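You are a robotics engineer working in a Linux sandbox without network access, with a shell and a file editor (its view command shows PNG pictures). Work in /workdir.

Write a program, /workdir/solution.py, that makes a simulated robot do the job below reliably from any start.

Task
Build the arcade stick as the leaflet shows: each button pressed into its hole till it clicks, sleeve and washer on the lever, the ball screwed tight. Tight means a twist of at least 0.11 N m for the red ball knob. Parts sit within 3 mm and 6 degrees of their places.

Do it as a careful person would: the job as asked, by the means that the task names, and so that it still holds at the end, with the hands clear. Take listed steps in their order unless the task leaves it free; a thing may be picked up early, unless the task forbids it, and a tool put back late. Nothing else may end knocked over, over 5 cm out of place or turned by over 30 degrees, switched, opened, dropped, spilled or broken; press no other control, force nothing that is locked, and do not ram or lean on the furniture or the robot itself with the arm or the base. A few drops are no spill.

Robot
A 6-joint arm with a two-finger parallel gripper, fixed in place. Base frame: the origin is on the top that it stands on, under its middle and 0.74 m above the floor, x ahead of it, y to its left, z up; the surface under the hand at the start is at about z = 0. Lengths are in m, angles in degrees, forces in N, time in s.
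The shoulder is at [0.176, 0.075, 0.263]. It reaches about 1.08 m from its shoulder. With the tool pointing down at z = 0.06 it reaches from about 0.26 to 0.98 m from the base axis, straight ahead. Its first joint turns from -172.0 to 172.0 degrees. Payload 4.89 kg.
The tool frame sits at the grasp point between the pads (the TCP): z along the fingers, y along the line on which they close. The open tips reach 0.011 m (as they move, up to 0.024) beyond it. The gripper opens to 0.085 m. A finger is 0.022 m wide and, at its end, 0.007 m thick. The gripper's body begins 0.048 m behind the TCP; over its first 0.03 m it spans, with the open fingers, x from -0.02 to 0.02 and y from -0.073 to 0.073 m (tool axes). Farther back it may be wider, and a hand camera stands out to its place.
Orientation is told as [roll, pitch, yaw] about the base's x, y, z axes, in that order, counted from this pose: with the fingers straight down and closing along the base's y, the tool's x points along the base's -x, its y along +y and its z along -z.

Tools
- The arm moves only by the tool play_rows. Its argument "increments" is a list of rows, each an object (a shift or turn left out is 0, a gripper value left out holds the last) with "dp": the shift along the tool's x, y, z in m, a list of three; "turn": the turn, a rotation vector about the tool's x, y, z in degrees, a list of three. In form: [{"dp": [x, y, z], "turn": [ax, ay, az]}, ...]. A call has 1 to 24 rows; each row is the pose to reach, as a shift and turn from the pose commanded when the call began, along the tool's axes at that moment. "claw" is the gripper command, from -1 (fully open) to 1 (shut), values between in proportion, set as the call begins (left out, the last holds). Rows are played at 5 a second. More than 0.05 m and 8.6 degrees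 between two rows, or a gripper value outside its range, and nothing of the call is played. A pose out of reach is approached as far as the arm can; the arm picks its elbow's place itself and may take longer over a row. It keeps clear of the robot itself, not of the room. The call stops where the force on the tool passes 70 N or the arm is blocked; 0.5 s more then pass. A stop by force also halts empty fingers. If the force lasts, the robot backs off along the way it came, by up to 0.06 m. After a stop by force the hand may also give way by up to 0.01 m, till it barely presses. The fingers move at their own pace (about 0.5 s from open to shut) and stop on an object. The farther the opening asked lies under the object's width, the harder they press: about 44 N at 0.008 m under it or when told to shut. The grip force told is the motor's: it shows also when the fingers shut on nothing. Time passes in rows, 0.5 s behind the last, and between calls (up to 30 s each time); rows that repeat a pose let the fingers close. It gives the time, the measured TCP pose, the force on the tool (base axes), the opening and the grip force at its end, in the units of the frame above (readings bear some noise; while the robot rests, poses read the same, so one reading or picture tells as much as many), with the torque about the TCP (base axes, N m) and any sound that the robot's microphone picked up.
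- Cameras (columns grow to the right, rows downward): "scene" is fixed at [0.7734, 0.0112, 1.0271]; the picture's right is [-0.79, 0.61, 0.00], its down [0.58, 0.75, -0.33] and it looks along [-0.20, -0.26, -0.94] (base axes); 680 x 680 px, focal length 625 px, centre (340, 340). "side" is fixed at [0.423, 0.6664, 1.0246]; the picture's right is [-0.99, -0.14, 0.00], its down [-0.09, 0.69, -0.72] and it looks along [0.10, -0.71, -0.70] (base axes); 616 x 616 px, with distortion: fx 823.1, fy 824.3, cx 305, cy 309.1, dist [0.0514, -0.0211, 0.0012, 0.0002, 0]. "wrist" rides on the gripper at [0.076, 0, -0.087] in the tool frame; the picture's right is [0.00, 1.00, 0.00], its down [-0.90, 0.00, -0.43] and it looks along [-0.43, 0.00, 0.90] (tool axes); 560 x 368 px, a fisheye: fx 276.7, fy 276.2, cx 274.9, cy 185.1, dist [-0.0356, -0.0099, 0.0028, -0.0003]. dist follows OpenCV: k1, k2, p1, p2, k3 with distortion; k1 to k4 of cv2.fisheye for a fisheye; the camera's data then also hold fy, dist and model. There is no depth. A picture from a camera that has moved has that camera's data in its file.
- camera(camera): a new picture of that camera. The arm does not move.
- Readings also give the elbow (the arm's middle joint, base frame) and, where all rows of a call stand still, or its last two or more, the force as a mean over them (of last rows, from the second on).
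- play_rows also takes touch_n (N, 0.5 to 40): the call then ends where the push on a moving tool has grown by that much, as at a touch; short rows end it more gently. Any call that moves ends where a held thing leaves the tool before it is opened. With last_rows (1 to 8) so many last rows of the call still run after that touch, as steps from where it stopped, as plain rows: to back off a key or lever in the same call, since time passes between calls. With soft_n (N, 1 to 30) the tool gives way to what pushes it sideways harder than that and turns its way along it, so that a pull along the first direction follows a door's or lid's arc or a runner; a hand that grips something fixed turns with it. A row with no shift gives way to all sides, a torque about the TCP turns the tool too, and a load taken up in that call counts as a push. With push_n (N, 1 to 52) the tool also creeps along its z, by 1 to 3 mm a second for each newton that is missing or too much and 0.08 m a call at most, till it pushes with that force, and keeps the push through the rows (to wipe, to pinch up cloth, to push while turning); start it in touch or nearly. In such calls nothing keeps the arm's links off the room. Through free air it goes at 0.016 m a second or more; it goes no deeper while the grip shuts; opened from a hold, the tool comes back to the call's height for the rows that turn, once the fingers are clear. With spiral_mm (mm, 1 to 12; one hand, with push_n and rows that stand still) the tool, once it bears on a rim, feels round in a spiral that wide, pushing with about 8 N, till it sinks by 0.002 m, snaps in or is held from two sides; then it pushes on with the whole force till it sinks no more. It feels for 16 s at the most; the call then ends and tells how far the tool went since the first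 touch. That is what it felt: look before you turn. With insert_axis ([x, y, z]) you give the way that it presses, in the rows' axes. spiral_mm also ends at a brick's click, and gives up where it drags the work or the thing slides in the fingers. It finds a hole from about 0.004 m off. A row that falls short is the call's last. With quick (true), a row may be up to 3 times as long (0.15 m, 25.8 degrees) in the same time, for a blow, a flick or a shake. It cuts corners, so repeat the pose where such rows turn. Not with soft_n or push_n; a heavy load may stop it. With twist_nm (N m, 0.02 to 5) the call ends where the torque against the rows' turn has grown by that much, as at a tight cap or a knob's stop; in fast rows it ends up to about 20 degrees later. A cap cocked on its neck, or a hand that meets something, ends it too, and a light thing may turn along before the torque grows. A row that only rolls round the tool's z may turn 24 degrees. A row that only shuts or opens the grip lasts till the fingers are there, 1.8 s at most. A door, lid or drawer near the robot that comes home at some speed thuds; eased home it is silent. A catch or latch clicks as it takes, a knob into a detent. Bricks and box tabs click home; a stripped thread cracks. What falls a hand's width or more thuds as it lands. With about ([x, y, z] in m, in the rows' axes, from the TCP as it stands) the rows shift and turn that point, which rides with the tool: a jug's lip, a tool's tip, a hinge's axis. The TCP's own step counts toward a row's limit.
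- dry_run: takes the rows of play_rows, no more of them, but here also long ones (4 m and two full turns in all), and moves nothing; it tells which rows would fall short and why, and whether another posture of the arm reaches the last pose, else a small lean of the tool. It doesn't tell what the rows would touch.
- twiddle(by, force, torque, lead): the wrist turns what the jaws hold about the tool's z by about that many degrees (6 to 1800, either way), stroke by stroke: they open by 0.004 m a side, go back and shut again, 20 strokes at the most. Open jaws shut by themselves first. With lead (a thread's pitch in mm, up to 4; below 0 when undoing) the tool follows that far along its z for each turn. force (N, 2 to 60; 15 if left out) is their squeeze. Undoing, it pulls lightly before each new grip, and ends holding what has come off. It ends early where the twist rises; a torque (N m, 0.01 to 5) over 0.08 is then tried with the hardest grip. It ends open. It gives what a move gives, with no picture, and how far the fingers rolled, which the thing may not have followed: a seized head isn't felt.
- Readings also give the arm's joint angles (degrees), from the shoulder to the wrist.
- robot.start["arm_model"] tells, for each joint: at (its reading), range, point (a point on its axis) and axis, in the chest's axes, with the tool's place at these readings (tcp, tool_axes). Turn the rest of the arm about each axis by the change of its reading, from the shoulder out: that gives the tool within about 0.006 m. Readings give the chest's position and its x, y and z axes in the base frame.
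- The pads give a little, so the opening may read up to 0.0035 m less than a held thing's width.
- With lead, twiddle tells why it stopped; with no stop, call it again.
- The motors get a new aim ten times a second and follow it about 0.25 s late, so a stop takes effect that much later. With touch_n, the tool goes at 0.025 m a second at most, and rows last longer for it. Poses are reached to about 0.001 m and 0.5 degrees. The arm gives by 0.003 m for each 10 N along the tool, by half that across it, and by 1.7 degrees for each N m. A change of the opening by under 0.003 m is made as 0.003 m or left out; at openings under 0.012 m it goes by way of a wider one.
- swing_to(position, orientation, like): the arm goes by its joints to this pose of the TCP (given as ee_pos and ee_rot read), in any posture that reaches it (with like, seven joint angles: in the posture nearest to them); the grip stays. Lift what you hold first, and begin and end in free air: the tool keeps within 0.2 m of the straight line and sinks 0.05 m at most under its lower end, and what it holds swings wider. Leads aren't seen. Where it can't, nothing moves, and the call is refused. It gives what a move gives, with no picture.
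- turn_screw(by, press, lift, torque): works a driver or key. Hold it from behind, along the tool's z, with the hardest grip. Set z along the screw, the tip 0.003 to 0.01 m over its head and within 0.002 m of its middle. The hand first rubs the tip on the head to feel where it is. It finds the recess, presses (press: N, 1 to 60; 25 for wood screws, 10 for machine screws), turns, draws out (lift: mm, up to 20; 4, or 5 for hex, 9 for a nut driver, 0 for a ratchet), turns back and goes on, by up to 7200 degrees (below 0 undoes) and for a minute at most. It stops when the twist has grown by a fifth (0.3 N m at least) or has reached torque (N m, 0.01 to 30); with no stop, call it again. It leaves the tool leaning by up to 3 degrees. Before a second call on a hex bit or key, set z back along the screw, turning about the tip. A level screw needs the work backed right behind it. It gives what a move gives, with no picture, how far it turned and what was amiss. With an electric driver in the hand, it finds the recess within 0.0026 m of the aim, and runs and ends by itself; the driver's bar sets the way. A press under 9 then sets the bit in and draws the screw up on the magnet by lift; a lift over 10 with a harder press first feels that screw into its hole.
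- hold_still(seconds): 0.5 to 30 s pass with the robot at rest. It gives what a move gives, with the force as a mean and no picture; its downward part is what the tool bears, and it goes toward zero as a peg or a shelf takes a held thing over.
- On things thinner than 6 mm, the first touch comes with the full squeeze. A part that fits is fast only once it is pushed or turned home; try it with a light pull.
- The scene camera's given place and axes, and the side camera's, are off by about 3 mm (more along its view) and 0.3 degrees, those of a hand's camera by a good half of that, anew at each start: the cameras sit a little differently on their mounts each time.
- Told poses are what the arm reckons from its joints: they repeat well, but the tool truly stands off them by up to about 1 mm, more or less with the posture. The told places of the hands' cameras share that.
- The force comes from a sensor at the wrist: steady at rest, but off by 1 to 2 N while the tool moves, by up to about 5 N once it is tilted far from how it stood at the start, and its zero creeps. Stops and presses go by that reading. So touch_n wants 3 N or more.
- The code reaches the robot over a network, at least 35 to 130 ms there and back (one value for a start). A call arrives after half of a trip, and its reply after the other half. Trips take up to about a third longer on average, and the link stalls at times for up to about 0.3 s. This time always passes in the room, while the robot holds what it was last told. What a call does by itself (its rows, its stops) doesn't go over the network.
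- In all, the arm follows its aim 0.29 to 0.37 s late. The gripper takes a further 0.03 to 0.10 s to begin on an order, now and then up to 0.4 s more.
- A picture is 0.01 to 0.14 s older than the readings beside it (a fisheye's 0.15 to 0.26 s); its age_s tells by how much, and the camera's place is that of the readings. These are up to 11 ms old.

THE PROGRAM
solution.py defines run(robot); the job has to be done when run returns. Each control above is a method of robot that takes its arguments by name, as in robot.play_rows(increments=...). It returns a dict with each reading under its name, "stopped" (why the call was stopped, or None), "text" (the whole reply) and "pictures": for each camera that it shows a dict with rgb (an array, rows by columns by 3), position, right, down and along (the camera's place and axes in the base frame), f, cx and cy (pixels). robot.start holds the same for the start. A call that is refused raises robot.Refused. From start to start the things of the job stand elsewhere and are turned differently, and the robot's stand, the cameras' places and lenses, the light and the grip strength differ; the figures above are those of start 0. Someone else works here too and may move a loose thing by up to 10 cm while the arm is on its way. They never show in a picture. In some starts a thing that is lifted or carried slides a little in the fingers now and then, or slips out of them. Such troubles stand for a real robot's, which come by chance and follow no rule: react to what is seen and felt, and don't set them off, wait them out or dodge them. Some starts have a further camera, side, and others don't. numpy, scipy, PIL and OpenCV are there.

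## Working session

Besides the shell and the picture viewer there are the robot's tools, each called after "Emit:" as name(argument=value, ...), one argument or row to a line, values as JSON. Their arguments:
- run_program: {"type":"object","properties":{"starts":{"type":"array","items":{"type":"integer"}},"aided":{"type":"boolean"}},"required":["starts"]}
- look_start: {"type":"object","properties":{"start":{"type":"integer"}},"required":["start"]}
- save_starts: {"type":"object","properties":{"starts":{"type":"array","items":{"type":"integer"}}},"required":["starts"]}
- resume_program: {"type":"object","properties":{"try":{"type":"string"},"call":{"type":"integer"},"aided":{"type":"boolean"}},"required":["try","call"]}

Start 0 reads:
time_s: 0.0
ee_pos: [0.4212, -0.3083, 0.2729]
ee_rot: [0.0, 0.0, 0.0]
wrist_force: [0.0, 0.0, 0.0]
moment: [0.0, 0.0, 0.0]
finger_gap: 0.0851
grasp_force: 0.0
joint angles: [-56.9, 0.5, 0.0, 115.6, 116.2, 90.0, -56.9]
elbow: [0.0678, 0.0009, 0.688]
chest position: [0.0, 0.0, 0.2631]
chest axes: [[1.0, 0.0004, 0.0], [-0.0004, 1.0, 0.0], [0.0, 0.0, 1.0]]
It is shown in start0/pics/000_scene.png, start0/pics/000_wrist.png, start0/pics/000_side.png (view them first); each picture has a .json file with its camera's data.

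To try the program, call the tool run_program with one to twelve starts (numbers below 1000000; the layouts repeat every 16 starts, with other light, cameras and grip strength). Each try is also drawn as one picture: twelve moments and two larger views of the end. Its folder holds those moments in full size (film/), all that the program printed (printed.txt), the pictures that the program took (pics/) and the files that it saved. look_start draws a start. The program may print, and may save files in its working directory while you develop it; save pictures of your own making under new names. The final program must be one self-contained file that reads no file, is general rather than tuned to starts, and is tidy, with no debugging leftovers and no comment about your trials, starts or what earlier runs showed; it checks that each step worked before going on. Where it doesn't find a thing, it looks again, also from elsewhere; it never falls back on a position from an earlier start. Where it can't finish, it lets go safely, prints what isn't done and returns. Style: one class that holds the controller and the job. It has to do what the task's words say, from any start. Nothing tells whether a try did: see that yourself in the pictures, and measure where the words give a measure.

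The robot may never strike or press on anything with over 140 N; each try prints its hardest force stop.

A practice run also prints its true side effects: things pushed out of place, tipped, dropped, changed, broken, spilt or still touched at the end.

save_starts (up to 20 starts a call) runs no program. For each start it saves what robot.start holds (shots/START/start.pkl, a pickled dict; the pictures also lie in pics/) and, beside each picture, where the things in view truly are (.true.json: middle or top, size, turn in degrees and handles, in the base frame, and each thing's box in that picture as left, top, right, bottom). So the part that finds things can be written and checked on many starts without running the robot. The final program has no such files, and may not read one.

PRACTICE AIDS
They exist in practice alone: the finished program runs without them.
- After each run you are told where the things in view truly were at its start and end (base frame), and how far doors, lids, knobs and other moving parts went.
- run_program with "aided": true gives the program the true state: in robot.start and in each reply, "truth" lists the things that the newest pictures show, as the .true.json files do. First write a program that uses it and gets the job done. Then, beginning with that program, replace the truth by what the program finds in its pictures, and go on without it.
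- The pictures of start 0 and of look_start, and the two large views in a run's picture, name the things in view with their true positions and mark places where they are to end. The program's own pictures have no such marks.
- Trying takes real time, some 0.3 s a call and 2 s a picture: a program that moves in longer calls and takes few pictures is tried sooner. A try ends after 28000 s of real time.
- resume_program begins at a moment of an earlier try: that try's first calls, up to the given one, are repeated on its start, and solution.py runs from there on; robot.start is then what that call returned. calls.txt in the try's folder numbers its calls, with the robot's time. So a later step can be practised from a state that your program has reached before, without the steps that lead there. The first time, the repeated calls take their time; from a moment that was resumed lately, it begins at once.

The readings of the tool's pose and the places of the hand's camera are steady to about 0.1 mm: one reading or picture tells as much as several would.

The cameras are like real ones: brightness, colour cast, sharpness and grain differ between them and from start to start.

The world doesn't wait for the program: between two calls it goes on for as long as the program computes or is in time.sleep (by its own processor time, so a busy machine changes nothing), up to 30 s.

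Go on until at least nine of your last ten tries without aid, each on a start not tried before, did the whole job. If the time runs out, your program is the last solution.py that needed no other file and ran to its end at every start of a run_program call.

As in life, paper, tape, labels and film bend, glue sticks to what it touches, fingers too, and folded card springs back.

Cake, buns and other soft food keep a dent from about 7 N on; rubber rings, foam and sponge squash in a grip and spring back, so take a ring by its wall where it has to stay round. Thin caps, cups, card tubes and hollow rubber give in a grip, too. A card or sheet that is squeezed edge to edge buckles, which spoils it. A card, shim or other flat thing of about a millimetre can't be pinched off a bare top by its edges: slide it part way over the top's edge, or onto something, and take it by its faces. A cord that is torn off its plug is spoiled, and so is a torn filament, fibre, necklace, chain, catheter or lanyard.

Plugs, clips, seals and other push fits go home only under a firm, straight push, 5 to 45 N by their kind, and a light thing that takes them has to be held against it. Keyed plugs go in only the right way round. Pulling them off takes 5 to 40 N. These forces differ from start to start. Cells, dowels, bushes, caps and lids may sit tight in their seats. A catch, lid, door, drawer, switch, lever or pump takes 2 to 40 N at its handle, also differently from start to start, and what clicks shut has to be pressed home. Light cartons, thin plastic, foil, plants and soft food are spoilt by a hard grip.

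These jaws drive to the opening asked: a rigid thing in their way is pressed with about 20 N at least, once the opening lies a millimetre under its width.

```bash
cd /workdir; ls -laR . | head -50; cat start0/pics/*.json; nproc; free -g
```

```text
.:
total 16
drwxr-xr-x  4 agent agent 4096 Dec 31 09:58 .
drwxr-xr-x 22 root  root  4096 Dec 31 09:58 ..
drwxr-xr-x  2 agent agent 4096 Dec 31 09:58 pics
drwxr-xr-x  3 agent agent 4096 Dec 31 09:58 start0

./pics:
total 8
drwxr-xr-x 2 agent agent 4096 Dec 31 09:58 .
drwxr-xr-x 4 agent agent 4096 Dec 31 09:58 ..

./start0:
total 12
drwxr-xr-x 3 agent agent 4096 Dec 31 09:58 .
drwxr-xr-x 4 agent agent 4096 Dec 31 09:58 ..
drwxr-xr-x 2 agent agent 4096 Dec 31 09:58 pics

./start0/pics:
total 1464
drwxr-xr-x 2 agent agent   4096 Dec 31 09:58 .
drwxr-xr-x 3 agent agent   4096 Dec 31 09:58 ..
-rw-r--r-- 1 agent agent    197 Jan  1  1970 000_scene.json
-rw-r--r-- 1 agent agent 610218 Jan  1  1970 000_scene.png
-rw-r--r-- 1 agent agent    275 Jan  1  1970 000_side.json
-rw-r--r-- 1 agent agent 511786 Jan  1  1970 000_side.png
-rw-r--r-- 1 agent agent    273 Jan  1  1970 000_wrist.json
-rw-r--r-- 1 agent agent 353159 Jan  1  1970 000_wrist.png
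{"position": [0.7734, 0.0112, 1.0271], "right": [-0.7894, 0.6139, 0.0], "down": [0.5799, 0.7457, -0.3279], "along": [-0.2013, -0.2589, -0.9447], "f": 624.8, "cx": 340.0, "cy": 340.0, "age_s": 0.06}{"position": [0.423, 0.6664, 1.0246], "right": [-0.9906, -0.1364, 0.0], "down": [-0.0949, 0.6889, -0.7186], "along": [0.098, -0.7119, -0.6954], "f": 823.1, "cx": 305.0, "cy": 309.1, "fy": 824.3, "dist": [0.0514, -0.0211, 0.0012, 0.0002, 0], "model": "radial", "age_s": 0.095}{"position": [0.3451, -0.3087, 0.3604], "right": [-0.0015, 1.0, 0.0008], "down": [0.9028, 0.001, 0.4302], "along": [0.4302, 0.0014, -0.9028], "f": 276.7, "cx": 274.9, "cy": 185.1, "fy": 276.2, "dist": [-0.0356, -0.0099, 0.0028, -0.0003], "model": "fisheye", "age_s": 0.214}2
               total        used        free      shared  buff/cache   available
Mem:               3           0           3           0           0           3
Swap:              0           0           0
```

View /workdir/start0/pics/000_scene.png

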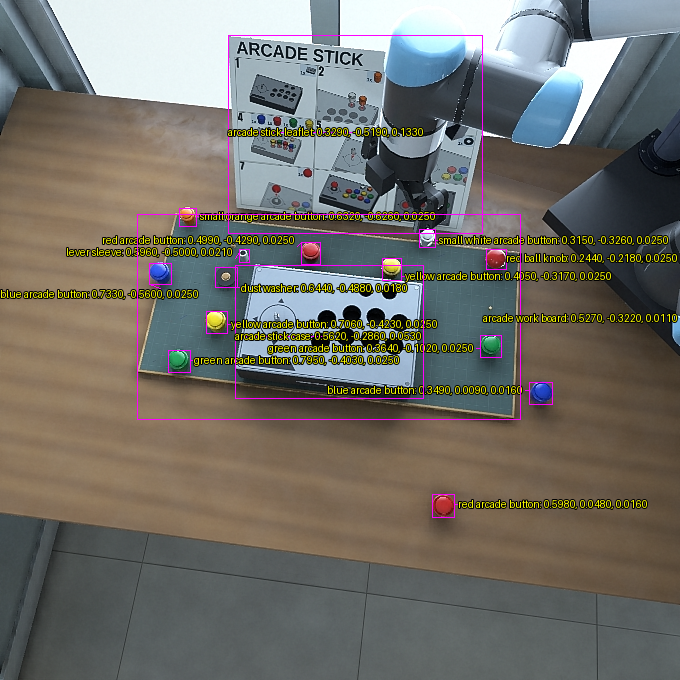

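View /workdir/start0/pics/000_wrist.png

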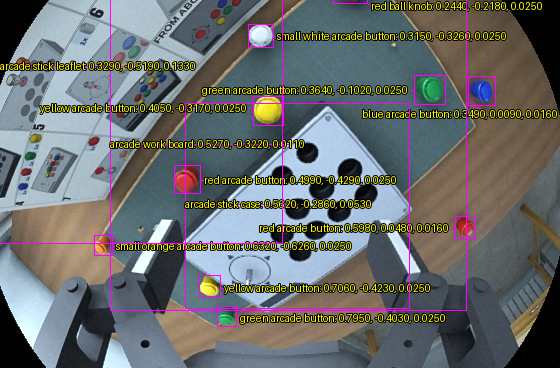

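View /workdir/start0/pics/000_side.png

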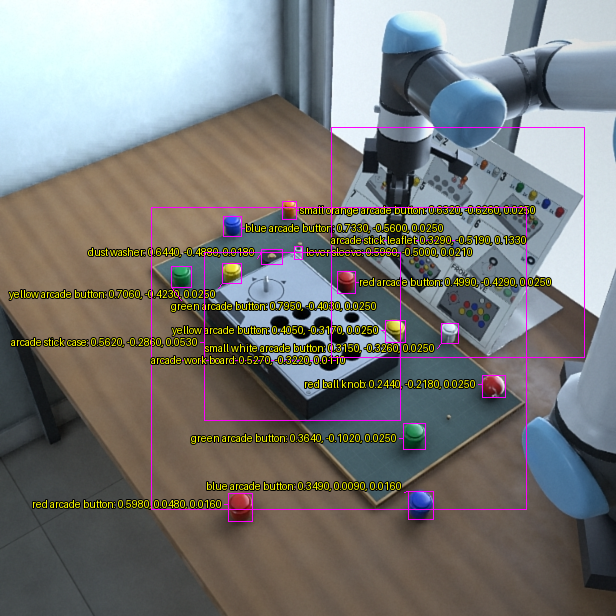

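Emit:
save_starts(
  starts=[0,1,2,3,4,5,6,7,8,9,10,11,12,13,14,15],
)

```text
shots/0: start.pkl, pics/000_scene.true.json, pics/000_wrist.true.json, pics/000_side.true.json
shots/1: start.pkl, pics/000_scene.true.json, pics/000_wrist.true.json, pics/000_side.true.json
shots/2: start.pkl, pics/000_scene.true.json, pics/000_wrist.true.json, pics/000_side.true.json
shots/3: start.pkl, pics/000_scene.true.json, pics/000_wrist.true.json, pics/000_side.true.json
shots/4: start.pkl, pics/000_scene.true.json, pics/000_wrist.true.json, pics/000_side.true.json
shots/5: start.pkl, pics/000_scene.true.json, pics/000_wrist.true.json, pics/000_side.true.json
shots/6: start.pkl, pics/000_scene.true.json, pics/000_wrist.true.json, pics/000_side.true.json
shots/7: start.pkl, pics/000_scene.true.json, pics/000_wrist.true.json, pics/000_side.true.json
shots/8: start.pkl, pics/000_scene.true.json, pics/000_wrist.true.json, pics/000_side.true.json
shots/9: start.pkl, pics/000_scene.true.json, pics/000_wrist.true.json, pics/000_side.true.json
shots/10: start.pkl, pics/000_scene.true.json, pics/000_wrist.true.json, pics/000_side.true.json
shots/11: start.pkl, pics/000_scene.true.json, pics/000_wrist.true.json, pics/000_side.true.json
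shots/12: start.pkl, pics/000_scene.true.json, pics/000_wrist.true.json, pics/000_side.true.json
shots/13: start.pkl, pics/000_scene.true.json, pics/000_wrist.true.json, pics/000_side.true.json
shots/14: start.pkl, pics/000_scene.true.json, pics/000_wrist.true.json, pics/000_side.true.json
shots/15: start.pkl, pics/000_scene.true.json, pics/000_wrist.true.json, pics/000_side.true.json
```

Emit:
look_start(
  start=1,
)

```text
time_s: 0.0
ee_pos: [0.3091, -0.5607, 0.2745]
ee_rot: [0.0, 0.0, 0.0]
wrist_force: [0.0, 0.0, 0.0]
moment: [0.0, 0.0, 0.0]
finger_gap: 0.0851
grasp_force: 0.1
joint angles: [-78.7, 18.7, 0.0, 93.7, 112.4, 90.0, -78.6]
elbow: [0.094, -0.1322, 0.6661]
chest position: [0.0001, -0.0, 0.2629]
chest axes: [[1.0, 0.0, 0.0], [0.0, 1.0, 0.0], [0.0, 0.0, 1.0]]
pictures: runs/002_start1/pics/000_scene.png, runs/002_start1/pics/000_wrist.png, runs/002_start1/pics/000_side.png
```

```bash
cd /workdir; ls shots/0 shots/0/pics; cat shots/0/pics/000_scene.true.json; python3 -c "
import pickle
d=pickle.load(open('shots/0/start.pkl','rb'))
for k,v in d.items():
    if k!='pictures': print(k,':',v)
for c,p in d['pictures'].items():
    print(c,{k:(v if k!='rgb' else v.shape) for k,v in p.items()})
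"; python3 -c "import cv2,scipy,numpy,sys;print(cv2.__version__,scipy.__version__,numpy.__version__,sys.version)"; pip list 2>/dev/null
```

```text
shots/0:
pics
start.pkl

shots/0/pics:
000_scene.json
000_scene.png
000_scene.true.json
000_side.json
000_side.png
000_side.true.json
000_wrist.json
000_wrist.png
000_wrist.true.json
{"time_s": 0.0, "things": [{"name": "lever sleeve", "centre": [0.596, -0.5, 0.021], "size": [0.014, 0.014, 0.023], "yaw": 177.0, "tilt": 0, "foot_top_z": [0.009, 0.032], "box": [239, 249, 249, 262]}, {"name": "dust washer", "centre": [0.644, -0.488, 0.018], "size": [0.038, 0.038, 0.002], "yaw": 135.0, "tilt": 0, "foot_top_z": [0.017, 0.02], "box": [215, 267, 237, 287]}, {"name": "red arcade button", "centre": [0.598, 0.048, 0.016], "size": [0.034, 0.034, 0.032], "yaw": 161.0, "tilt": 0, "foot_top_z": [0.0, 0.032], "box": [432, 494, 454, 517]}, {"name": "blue arcade button", "centre": [0.733, -0.56, 0.025], "size": [0.034, 0.034, 0.032], "yaw": 149.0, "tilt": 0, "foot_top_z": [0.009, 0.041], "box": [149, 263, 171, 284]}, {"name": "yellow arcade button", "centre": [0.706, -0.423, 0.025], "size": [0.034, 0.034, 0.032], "yaw": -86.0, "tilt": 0, "foot_top_z": [0.009, 0.041], "box": [206, 311, 227, 333]}, {"name": "green arcade button", "centre": [0.364, -0.102, 0.025], "size": [0.034, 0.034, 0.032], "yaw": -45.0, "tilt": 0, "foot_top_z": [0.009, 0.041], "box": [480, 335, 501, 357]}, {"name": "yellow arcade button", "centre": [0.405, -0.317, 0.025], "size": [0.034, 0.034, 0.032], "yaw": 125.0, "tilt": 0, "foot_top_z": [0.009, 0.041], "box": [382, 258, 401, 280]}, {"name": "green arcade button", "centre": [0.795, -0.403, 0.025], "size": [0.034, 0.034, 0.032], "yaw": 23.0, "tilt": 0, "foot_top_z": [0.009, 0.041], "box": [168, 350, 190, 372]}, {"name": "red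 arcade button", "centre": [0.499, -0.429, 0.025], "size": [0.034, 0.034, 0.032], "yaw": -12.0, "tilt": 0, "foot_top_z": [0.009, 0.041], "box": [301, 242, 320, 264]}, {"name": "blue arcade button", "centre": [0.349, 0.009, 0.016], "size": [0.034, 0.034, 0.032], "yaw": -133.0, "tilt": 0, "foot_top_z": [0.0, 0.032], "box": [529, 382, 552, 404]}, {"name": "small white arcade button", "centre": [0.315, -0.326, 0.025], "size": [0.028, 0.028, 0.032], "yaw": -142.0, "tilt": 0, "foot_top_z": [0.009, 0.041], "box": [419, 229, 435, 247]}, {"name": "small orange arcade button", "centre": [0.632, -0.626, 0.025], "size": [0.028, 0.028, 0.032], "yaw": -110.0, "tilt": 0, "foot_top_z": [0.009, 0.041], "box": [179, 208, 196, 226]}, {"name": "red ball knob", "centre": [0.244, -0.218, 0.025], "size": [0.035, 0.035, 0.033], "yaw": 24.0, "tilt": 0, "foot_top_z": [0.009, 0.042], "box": [486, 249, 506, 269]}, {"name": "arcade stick case", "centre": [0.562, -0.286, 0.053], "size": [0.29, 0.19, 0.088], "yaw": 135.0, "tilt": 0, "foot_top_z": [0.009, 0.097], "box": [235, 265, 423, 398]}, {"name": "arcade work board", "centre": [0.527, -0.322, 0.011], "size": [0.64, 0.31, 0.021], "yaw": 135.0, "tilt": 0, "foot_top_z": [0.0, 0.021], "box": [137, 214, 520, 419]}, {"name": "arcade stick leaflet", "centre": [0.329, -0.519, 0.133], "size": [0.42, 0.193, 0.265], "yaw": 135.0, "tilt": 0, "foot_top_z": [0.0, 0.265], "box": [228, 35, 482, 233]}]}stopped : None
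text : time_s: 0.0
ee_pos: [0.4212, -0.3083, 0.2729]
ee_rot: [0.0, 0.0, 0.0]
wrist_force: [0.0, 0.0, 0.0]
moment: [0.0, 0.0, 0.0]
finger_gap: 0.0851
grasp_force: 0.0
joint angles: [-56.9, 0.5, 0.0, 115.6, 116.2, 90.0, -56.9]
elbow: [0.0678, 0.0009, 0.688]
chest position: [0.0, 0.0, 0.2631]
chest axes: [[1.0, 0.0004, 0.0], [-0.0004, 1.0, 0.0], [0.0, 0.0, 1.0]]
time_s : 0.0
ee_pos : [0.4212, -0.3083, 0.2729]
ee_rot : [0.0, 0.0, 0.0]
wrist_force : [0.0, 0.0, 0.0]
moment : [0.0, 0.0, 0.0]
finger_gap : 0.0851
grasp_force : 0.0
joint angles : [-56.9, 0.5, 0.0, 115.6, 116.2, 90.0, -56.9]
elbow : [0.0678, 0.0009, 0.688]
chest position : [0.0, 0.0, 0.2631]
chest axes : [[1.0, 0.0004, 0.0], [-0.0004, 1.0, 0.0], [0.0, 0.0, 1.0]]
arm_model : {'at': [-56.91, 0.52, 0.0, 115.64, 116.16, 90.02, -56.92], 'range': [[-170.0, 170.0], [-95.0, 112.0], [0.0, 0.0], [2.0, 164.0], [-66.0, 273.0], [-170.0, 170.0], [-175.0, 175.0]], 'point': [[0.06, 0.0, 0.0], [0.1756, 0.0753, 0.0], [0.1756, 0.0753, 0.0], [0.068, 0.0006, 0.425], [0.2601, -0.2942, 0.2522], [0.3665, -0.2249, 0.2522], [0.421, -0.3087, 0.1522]], 'axis': [[0.0, 0.0, 1.0], [0.8378, 0.5459, 0.0], [0.0, 0.0, 0.0], [0.8378, 0.5459, 0.0], [-0.8378, -0.5459, 0.0], [-0.5459, 0.8378, 0.0001], [-0.0004, -0.0001, -1.0]], 'slides': [False, False, False, False, False, False, False], 'tcp': [0.421, -0.3087, 0.0101], 'tool_axes': [[-1.0, -0.0001, 0.0004], [-0.0001, 1.0, -0.0001], [-0.0004, -0.0001, -1.0]]}
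scene {'position': array([0.7734, 0.0112, 1.0271]), 'right': array([-0.7894,  0.6139,  0.    ]), 'down': array([ 0.5799,  0.7457, -0.3279]), 'along': array([-0.2013, -0.2589, -0.9447]), 'f': 624.8, 'cx': 340.0, 'cy': 340.0, 'age_s': 0.06, 'rgb': (680, 680, 3)}
wrist {'position': array([ 0.3451, -0.3087,  0.3604]), 'right': array([-1.5e-03,  1.0e+00,  8.0e-04]), 'down': array([0.9028, 0.001 , 0.4302]), 'along': array([ 0.4302,  0.0014, -0.9028]), 'f': 276.7, 'cx': 274.9, 'cy': 185.1, 'fy': 276.2, 'dist': array([-0.0356, -0.0099,  0.0028, -0.0003]), 'model': 'fisheye', 'age_s': 0.214, 'rgb': (368, 560, 3)}
side {'position': array([0.423 , 0.6664, 1.0246]), 'right': array([-0.9906, -0.1364,  0.    ]), 'down': array([-0.0949,  0.6889, -0.7186]), 'along': array([ 0.098 , -0.7119, -0.6954]), 'f': 823.1, 'cx': 305.0, 'cy': 309.1, 'fy': 824.3, 'dist': array([ 0.0514, -0.0211,  0.0012,  0.0002,  0.    ]), 'model': 'radial', 'age_s': 0.095, 'rgb': (616, 616, 3)}
4.12.0 1.16.1 2.3.5 3.13.15 (main, Aug  5 2026, 12:25:43) [GCC 15.3.0]
```

View /workdir/runs/002_start1/pics/000_scene.png

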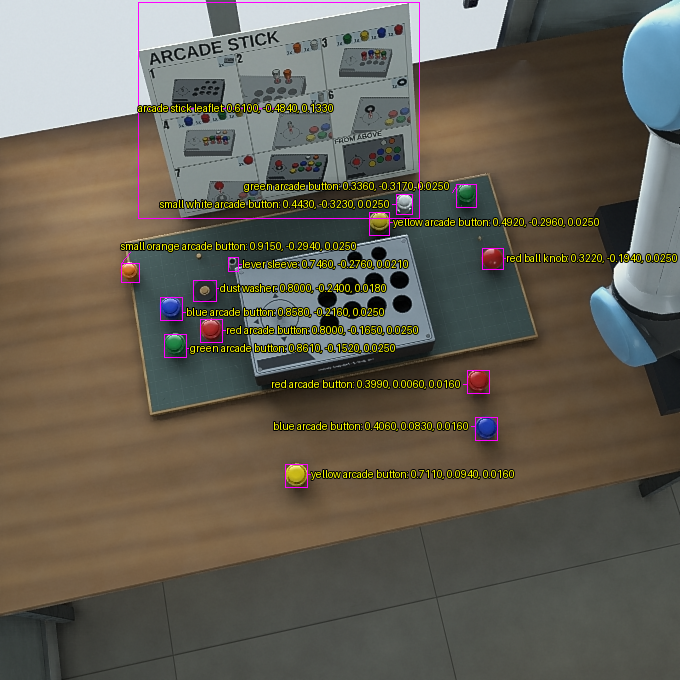

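```bash
cd /workdir; mkdir -p tmp; cat > survey.py <<'E'
import json,pickle,numpy as np,cv2
for s in range(16):
    d=pickle.load(open(f'shots/{s}/start.pkl','rb'))
    print('==',s,d['ee_pos'],d['ee_rot'],d['joint angles'],{c:(p['rgb'].shape[:2],p['position'].round(2).tolist(),p['f'],p.get('model')) for c,p in d['pictures'].items()})
    th={}
    for c in d['pictures']:
        for t in json.load(open(f'shots/{s}/pics/000_{c}.true.json'))['things']:
            th[(t['name'],tuple(t['centre']))]=t
    for t in th.values(): print('  ',t['name'],t['centre'],t['size'],t['yaw'],t['tilt'],t['foot_top_z'],{k:v for k,v in t.items() if k not in('name','centre','size','yaw','tilt','foot_top_z','box')})
for cam in ['scene','wrist','side']:
  for g in range(4):
    ims=[]
    for s in range(g*4,g*4+4):
        d=pickle.load(open(f'shots/{s}/start.pkl','rb'))
        im=d['pictures'][cam]['rgb'][:,:,::-1]
        c=np.zeros((720,720,3),np.uint8); h,w=im.shape[:2]; c[:min(h,720),:min(w,720)]=im[:720,:720]
        ims.append(c)
    cv2.imwrite(f'tmp/{cam}{g}.png',np.vstack([np.hstack(ims[:2]),np.hstack(ims[2:])]))
E
python3 survey.py > tmp/survey.txt; grep == tmp/survey.txt; grep -v == tmp/survey.txt | sed 's/ \[.*//' | sort | uniq -c; grep -E "case|leaflet|board" tmp/survey.txt
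```

```text
== 0 [0.4212, -0.3083, 0.2729] [0.0, 0.0, 0.0] [-56.9, 0.5, 0.0, 115.6, 116.2, 90.0, -56.9] {'scene': ((680, 680), [0.77, 0.01, 1.03], 624.8, None), 'wrist': ((368, 560), [0.35, -0.31, 0.36], 276.7, 'fisheye'), 'side': ((616, 616), [0.42, 0.67, 1.02], 823.1, 'radial')}
== 1 [0.3091, -0.5607, 0.2745] [0.0, 0.0, 0.0] [-78.7, 18.7, 0.0, 93.7, 112.4, 90.0, -78.6] {'scene': ((680, 680), [0.7, 0.39, 1.45], 934.1, None), 'wrist': ((368, 560), [0.23, -0.56, 0.36], 276.7, 'fisheye'), 'side': ((616, 616), [0.07, 0.36, 0.88], 742.2, 'radial')}
== 2 [0.4219, -0.3929, 0.3618] [0.0, 0.0, 0.0] [-61.9, 4.6, 0.0, 97.6, 102.2, 90.0, -61.9] {'scene': ((680, 680), [0.59, -0.01, 1.07], 717.0, None), 'wrist': ((368, 560), [0.35, -0.39, 0.45], 276.7, 'fisheye'), 'side': ((616, 616), [1.16, 0.28, 0.72], 534.1, 'radial')}
== 3 [0.4191, -0.2345, 0.3746] [0.0, 0.0, -0.1] [-51.4, -10.8, 0.0, 110.1, 99.4, 90.0, -51.3] {'scene': ((680, 680), [0.56, 0.11, 1.02], 789.0, None), 'wrist': ((368, 560), [0.34, -0.23, 0.46], 276.7, 'fisheye'), 'side': ((616, 616), [1.14, 0.19, 0.69], 511.4, 'radial')}
== 4 [0.6184, 0.0615, 0.3154] [-0.1, 0.0, -0.1] [-7.6, 10.2, 0.0, 98.3, 108.5, 90.1, -7.5] {'scene': ((680, 680), [0.53, -0.77, 1.18], 719.5, None), 'wrist': ((368, 560), [0.54, 0.06, 0.4], 276.7, 'fisheye'), 'side': ((616, 616), [0.98, -1.2, 1.2], 823.1, 'radial')}
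== 5 [0.5644, 0.0393, 0.3432] [0.0, 0.1, 0.0] [-10.9, 1.3, 0.0, 103.8, 105.1, 90.0, -10.9] {'scene': ((680, 680), [0.77, 0.02, 1.04], 591.0, None), 'wrist': ((368, 560), [0.49, 0.04, 0.43], 276.7, 'fisheye'), 'side': ((616, 616), [0.03, 0.4, 0.62], 722.3, 'radial')}
== 6 [0.2979, -0.4797, 0.2911] [-0.1, 0.0, -0.1] [-78.1, 7.7, 0.0, 105.0, 112.8, 90.0, -78.0] {'scene': ((680, 680), [0.37, 0.16, 1.35], 934.1, None), 'wrist': ((368, 560), [0.22, -0.48, 0.38], 276.7, 'fisheye'), 'side': ((616, 616), [1.1, 0.37, 1.14], 781.5, 'radial')}
== 7 [0.4239, -0.4217, 0.2771] [0.0, 0.0, 0.0] [-63.1, 11.3, 0.0, 102.9, 114.2, 90.0, -63.2] {'scene': ((680, 680), [0.47, 0.15, 1.07], 755.2, None), 'wrist': ((368, 560), [0.35, -0.42, 0.37], 276.7, 'fisheye'), 'side': ((616, 616), [1.07, 0.26, 0.85], 526.3, 'radial')}
== 8 [0.2985, -0.3571, 0.3333] [0.0, 0.0, 0.1] [-74.4, -9.3, 0.0, 115.2, 105.9, 90.0, -74.5] {'scene': ((680, 680), [0.77, 0.2, 1.08], 677.7, None), 'wrist': ((368, 560), [0.22, -0.36, 0.42], 276.7, 'fisheye'), 'side': ((616, 616), [0.93, -0.61, 0.9], 554.9, 'radial')}
== 9 [-0.0113, -0.5072, 0.3561] [0.0, 0.1, 0.1] [-113.2, 1.7, 0.0, 101.5, 103.2, 90.1, -113.2] {'scene': ((680, 680), [0.03, -0.45, 1.08], 591.8, None), 'wrist': ((368, 560), [-0.09, -0.51, 0.44], 276.7, 'fisheye'), 'side': ((616, 616), [-0.26, -1.7, 1.24], 823.1, 'radial')}
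== 10 [0.495, -0.0011, 0.2966] [0.0, 0.0, 0.1] [-18.1, -6.8, 0.0, 118.7, 112.0, 90.0, -18.1] {'scene': ((680, 680), [0.76, -0.01, 1.04], 774.0, None), 'wrist': ((368, 560), [0.42, -0.0, 0.38], 276.7, 'fisheye'), 'side': ((616, 616), [1.17, -0.57, 0.73], 640.0, 'radial')}
== 11 [0.3016, -0.5265, 0.3725] [-0.1, 0.0, 0.1] [-78.8, 10.4, 0.0, 89.3, 99.8, 90.0, -78.8] {'scene': ((680, 680), [0.59, -0.08, 1.06], 564.6, None), 'wrist': ((368, 560), [0.23, -0.53, 0.46], 276.7, 'fisheye'), 'side': ((616, 616), [1.27, -0.34, 1.21], 763.3, 'radial')}
== 12 [0.2902, -0.4021, 0.3068] [0.0, 0.0, 0.0] [-77.0, -3.1, 0.0, 113.8, 110.7, 90.0, -77.0] {'scene': ((680, 680), [0.56, 0.05, 1.03], 767.6, None), 'wrist': ((368, 560), [0.22, -0.4, 0.39], 276.7, 'fisheye'), 'side': ((616, 616), [1.13, 0.3, 0.62], 523.3, 'radial')}
== 13 [0.5942, -0.0815, 0.2723] [0.0, 0.0, 0.0] [-23.0, 9.4, 0.0, 106.0, 115.4, 90.0, -23.0] {'scene': ((680, 680), [0.87, -0.21, 1.02], 713.4, None), 'wrist': ((368, 560), [0.52, -0.08, 0.36], 276.7, 'fisheye'), 'side': ((616, 616), [1.1, 0.39, 0.82], 551.2, 'radial')}
== 14 [0.3325, -0.2946, 0.2783] [0.0, 0.0, -0.3] [-66.7, -10.8, 0.0, 124.9, 114.2, 90.0, -66.5] {'scene': ((680, 680), [0.41, 0.07, 1.02], 686.6, None), 'wrist': ((368, 560), [0.26, -0.29, 0.37], 276.7, 'fisheye'), 'side': ((616, 616), [1.18, 0.09, 0.8], 629.2, 'radial')}
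== 15 [0.3868, -0.3495, 0.3596] [0.0, 0.1, -0.1] [-63.2, -3.1, 0.0, 105.7, 102.5, 90.1, -63.1] {'scene': ((680, 680), [0.55, 0.23, 1.04], 667.8, None), 'wrist': ((368, 560), [0.31, -0.35, 0.45], 276.7, 'fisheye'), 'side': ((616, 616), [1.08, -0.37, 0.87], 580.7, 'radial')}
     11    arcade stick case
     11    arcade stick leaflet
      9    arcade work board
     32    blue arcade button
     16    dust washer
     32    green arcade button
     16    lever sleeve
     32    red arcade button
     16    red ball knob
     16    small orange arcade button
     16    small white arcade button
     32    yellow arcade button
   arcade stick case [0.562, -0.286, 0.053] [0.29, 0.19, 0.088] 135.0 0 [0.009, 0.097] {}
   arcade work board [0.527, -0.322, 0.011] [0.64, 0.31, 0.021] 135.0 0 [0.0, 0.021] {}
   arcade stick leaflet [0.329, -0.519, 0.133] [0.42, 0.193, 0.265] 135.0 0 [0.0, 0.265] {}
   arcade stick leaflet [0.61, -0.484, 0.133] [0.42, 0.193, 0.265] -180.0 0 [0.0, 0.265] {}
   arcade stick leaflet [0.582, -0.528, 0.133] [0.42, 0.193, 0.265] 180.0 0 [0.0, 0.265] {}
   arcade stick case [0.6, -0.205, 0.053] [0.29, 0.19, 0.088] 180.0 0 [0.009, 0.097] {}
   arcade work board [0.6, -0.255, 0.011] [0.64, 0.31, 0.021] 180.0 0 [0.0, 0.021] {}
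   arcade stick case [0.55, -0.255, 0.053] [0.29, 0.19, 0.088] 180.0 0 [0.009, 0.097] {}
   arcade work board [0.55, -0.305, 0.011] [0.64, 0.31, 0.021] 180.0 0 [0.0, 0.021] {}
   arcade stick case [0.6, -0.205, 0.053] [0.29, 0.19, 0.088] 180.0 0 [0.009, 0.097] {}
   arcade stick leaflet [0.618, -0.524, 0.133] [0.42, 0.193, 0.265] -179.0 0 [0.0, 0.265] {}
   arcade stick leaflet [0.603, -0.536, 0.133] [0.42, 0.193, 0.265] -179.0 0 [0.0, 0.265] {}
   arcade work board [0.6, -0.255, 0.011] [0.64, 0.31, 0.021] -180.0 0 [0.0, 0.021] {}
   arcade stick case [0.6, -0.205, 0.053] [0.29, 0.19, 0.088] -180.0 0 [0.009, 0.097] {}
   arcade stick leaflet [0.602, -0.535, 0.133] [0.42, 0.193, 0.265] -179.0 0 [0.0, 0.265] {}
   arcade stick case [0.255, -0.45, 0.053] [0.29, 0.19, 0.088] -90.0 0 [0.009, 0.097] {}
   arcade stick case [0.6, -0.205, 0.053] [0.29, 0.19, 0.088] 180.0 0 [0.009, 0.097] {}
   arcade work board [0.6, -0.255, 0.011] [0.64, 0.31, 0.021] 180.0 0 [0.0, 0.021] {}
   arcade stick leaflet [0.26, -0.586, 0.133] [0.42, 0.193, 0.265] 135.0 0 [0.0, 0.265] {}
   arcade work board [0.456, -0.392, 0.011] [0.64, 0.31, 0.021] 135.0 0 [0.0, 0.021] {}
   arcade stick case [0.492, -0.357, 0.053] [0.29, 0.19, 0.088] 135.0 0 [0.009, 0.097] {}
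   arcade stick leaflet [0.55, -0.535, 0.133] [0.42, 0.193, 0.265] 180.0 0 [0.0, 0.265] {}
   arcade work board [0.55, -0.255, 0.011] [0.64, 0.31, 0.021] 180.0 0 [0.0, 0.021] {}
   arcade stick case [0.55, -0.205, 0.053] [0.29, 0.19, 0.088] 180.0 0 [0.009, 0.097] {}
   arcade stick case [0.6, -0.105, 0.053] [0.29, 0.19, 0.088] 180.0 0 [0.009, 0.097] {}
   arcade work board [0.6, -0.155, 0.011] [0.64, 0.31, 0.021] 180.0 0 [0.0, 0.021] {}
   arcade stick leaflet [0.6, -0.435, 0.133] [0.42, 0.193, 0.265] 180.0 0 [0.0, 0.265] {}
   arcade stick case [0.6, -0.205, 0.053] [0.29, 0.19, 0.088] 180.0 0 [0.009, 0.097] {}
   arcade work board [0.6, -0.255, 0.011] [0.64, 0.31, 0.021] 180.0 0 [0.0, 0.021] {}
   arcade stick leaflet [0.609, -0.538, 0.133] [0.42, 0.193, 0.265] -179.0 0 [0.0, 0.265] {}
   arcade stick leaflet [0.6, -0.435, 0.133] [0.42, 0.193, 0.265] 180.0 0 [0.0, 0.265] {}
```

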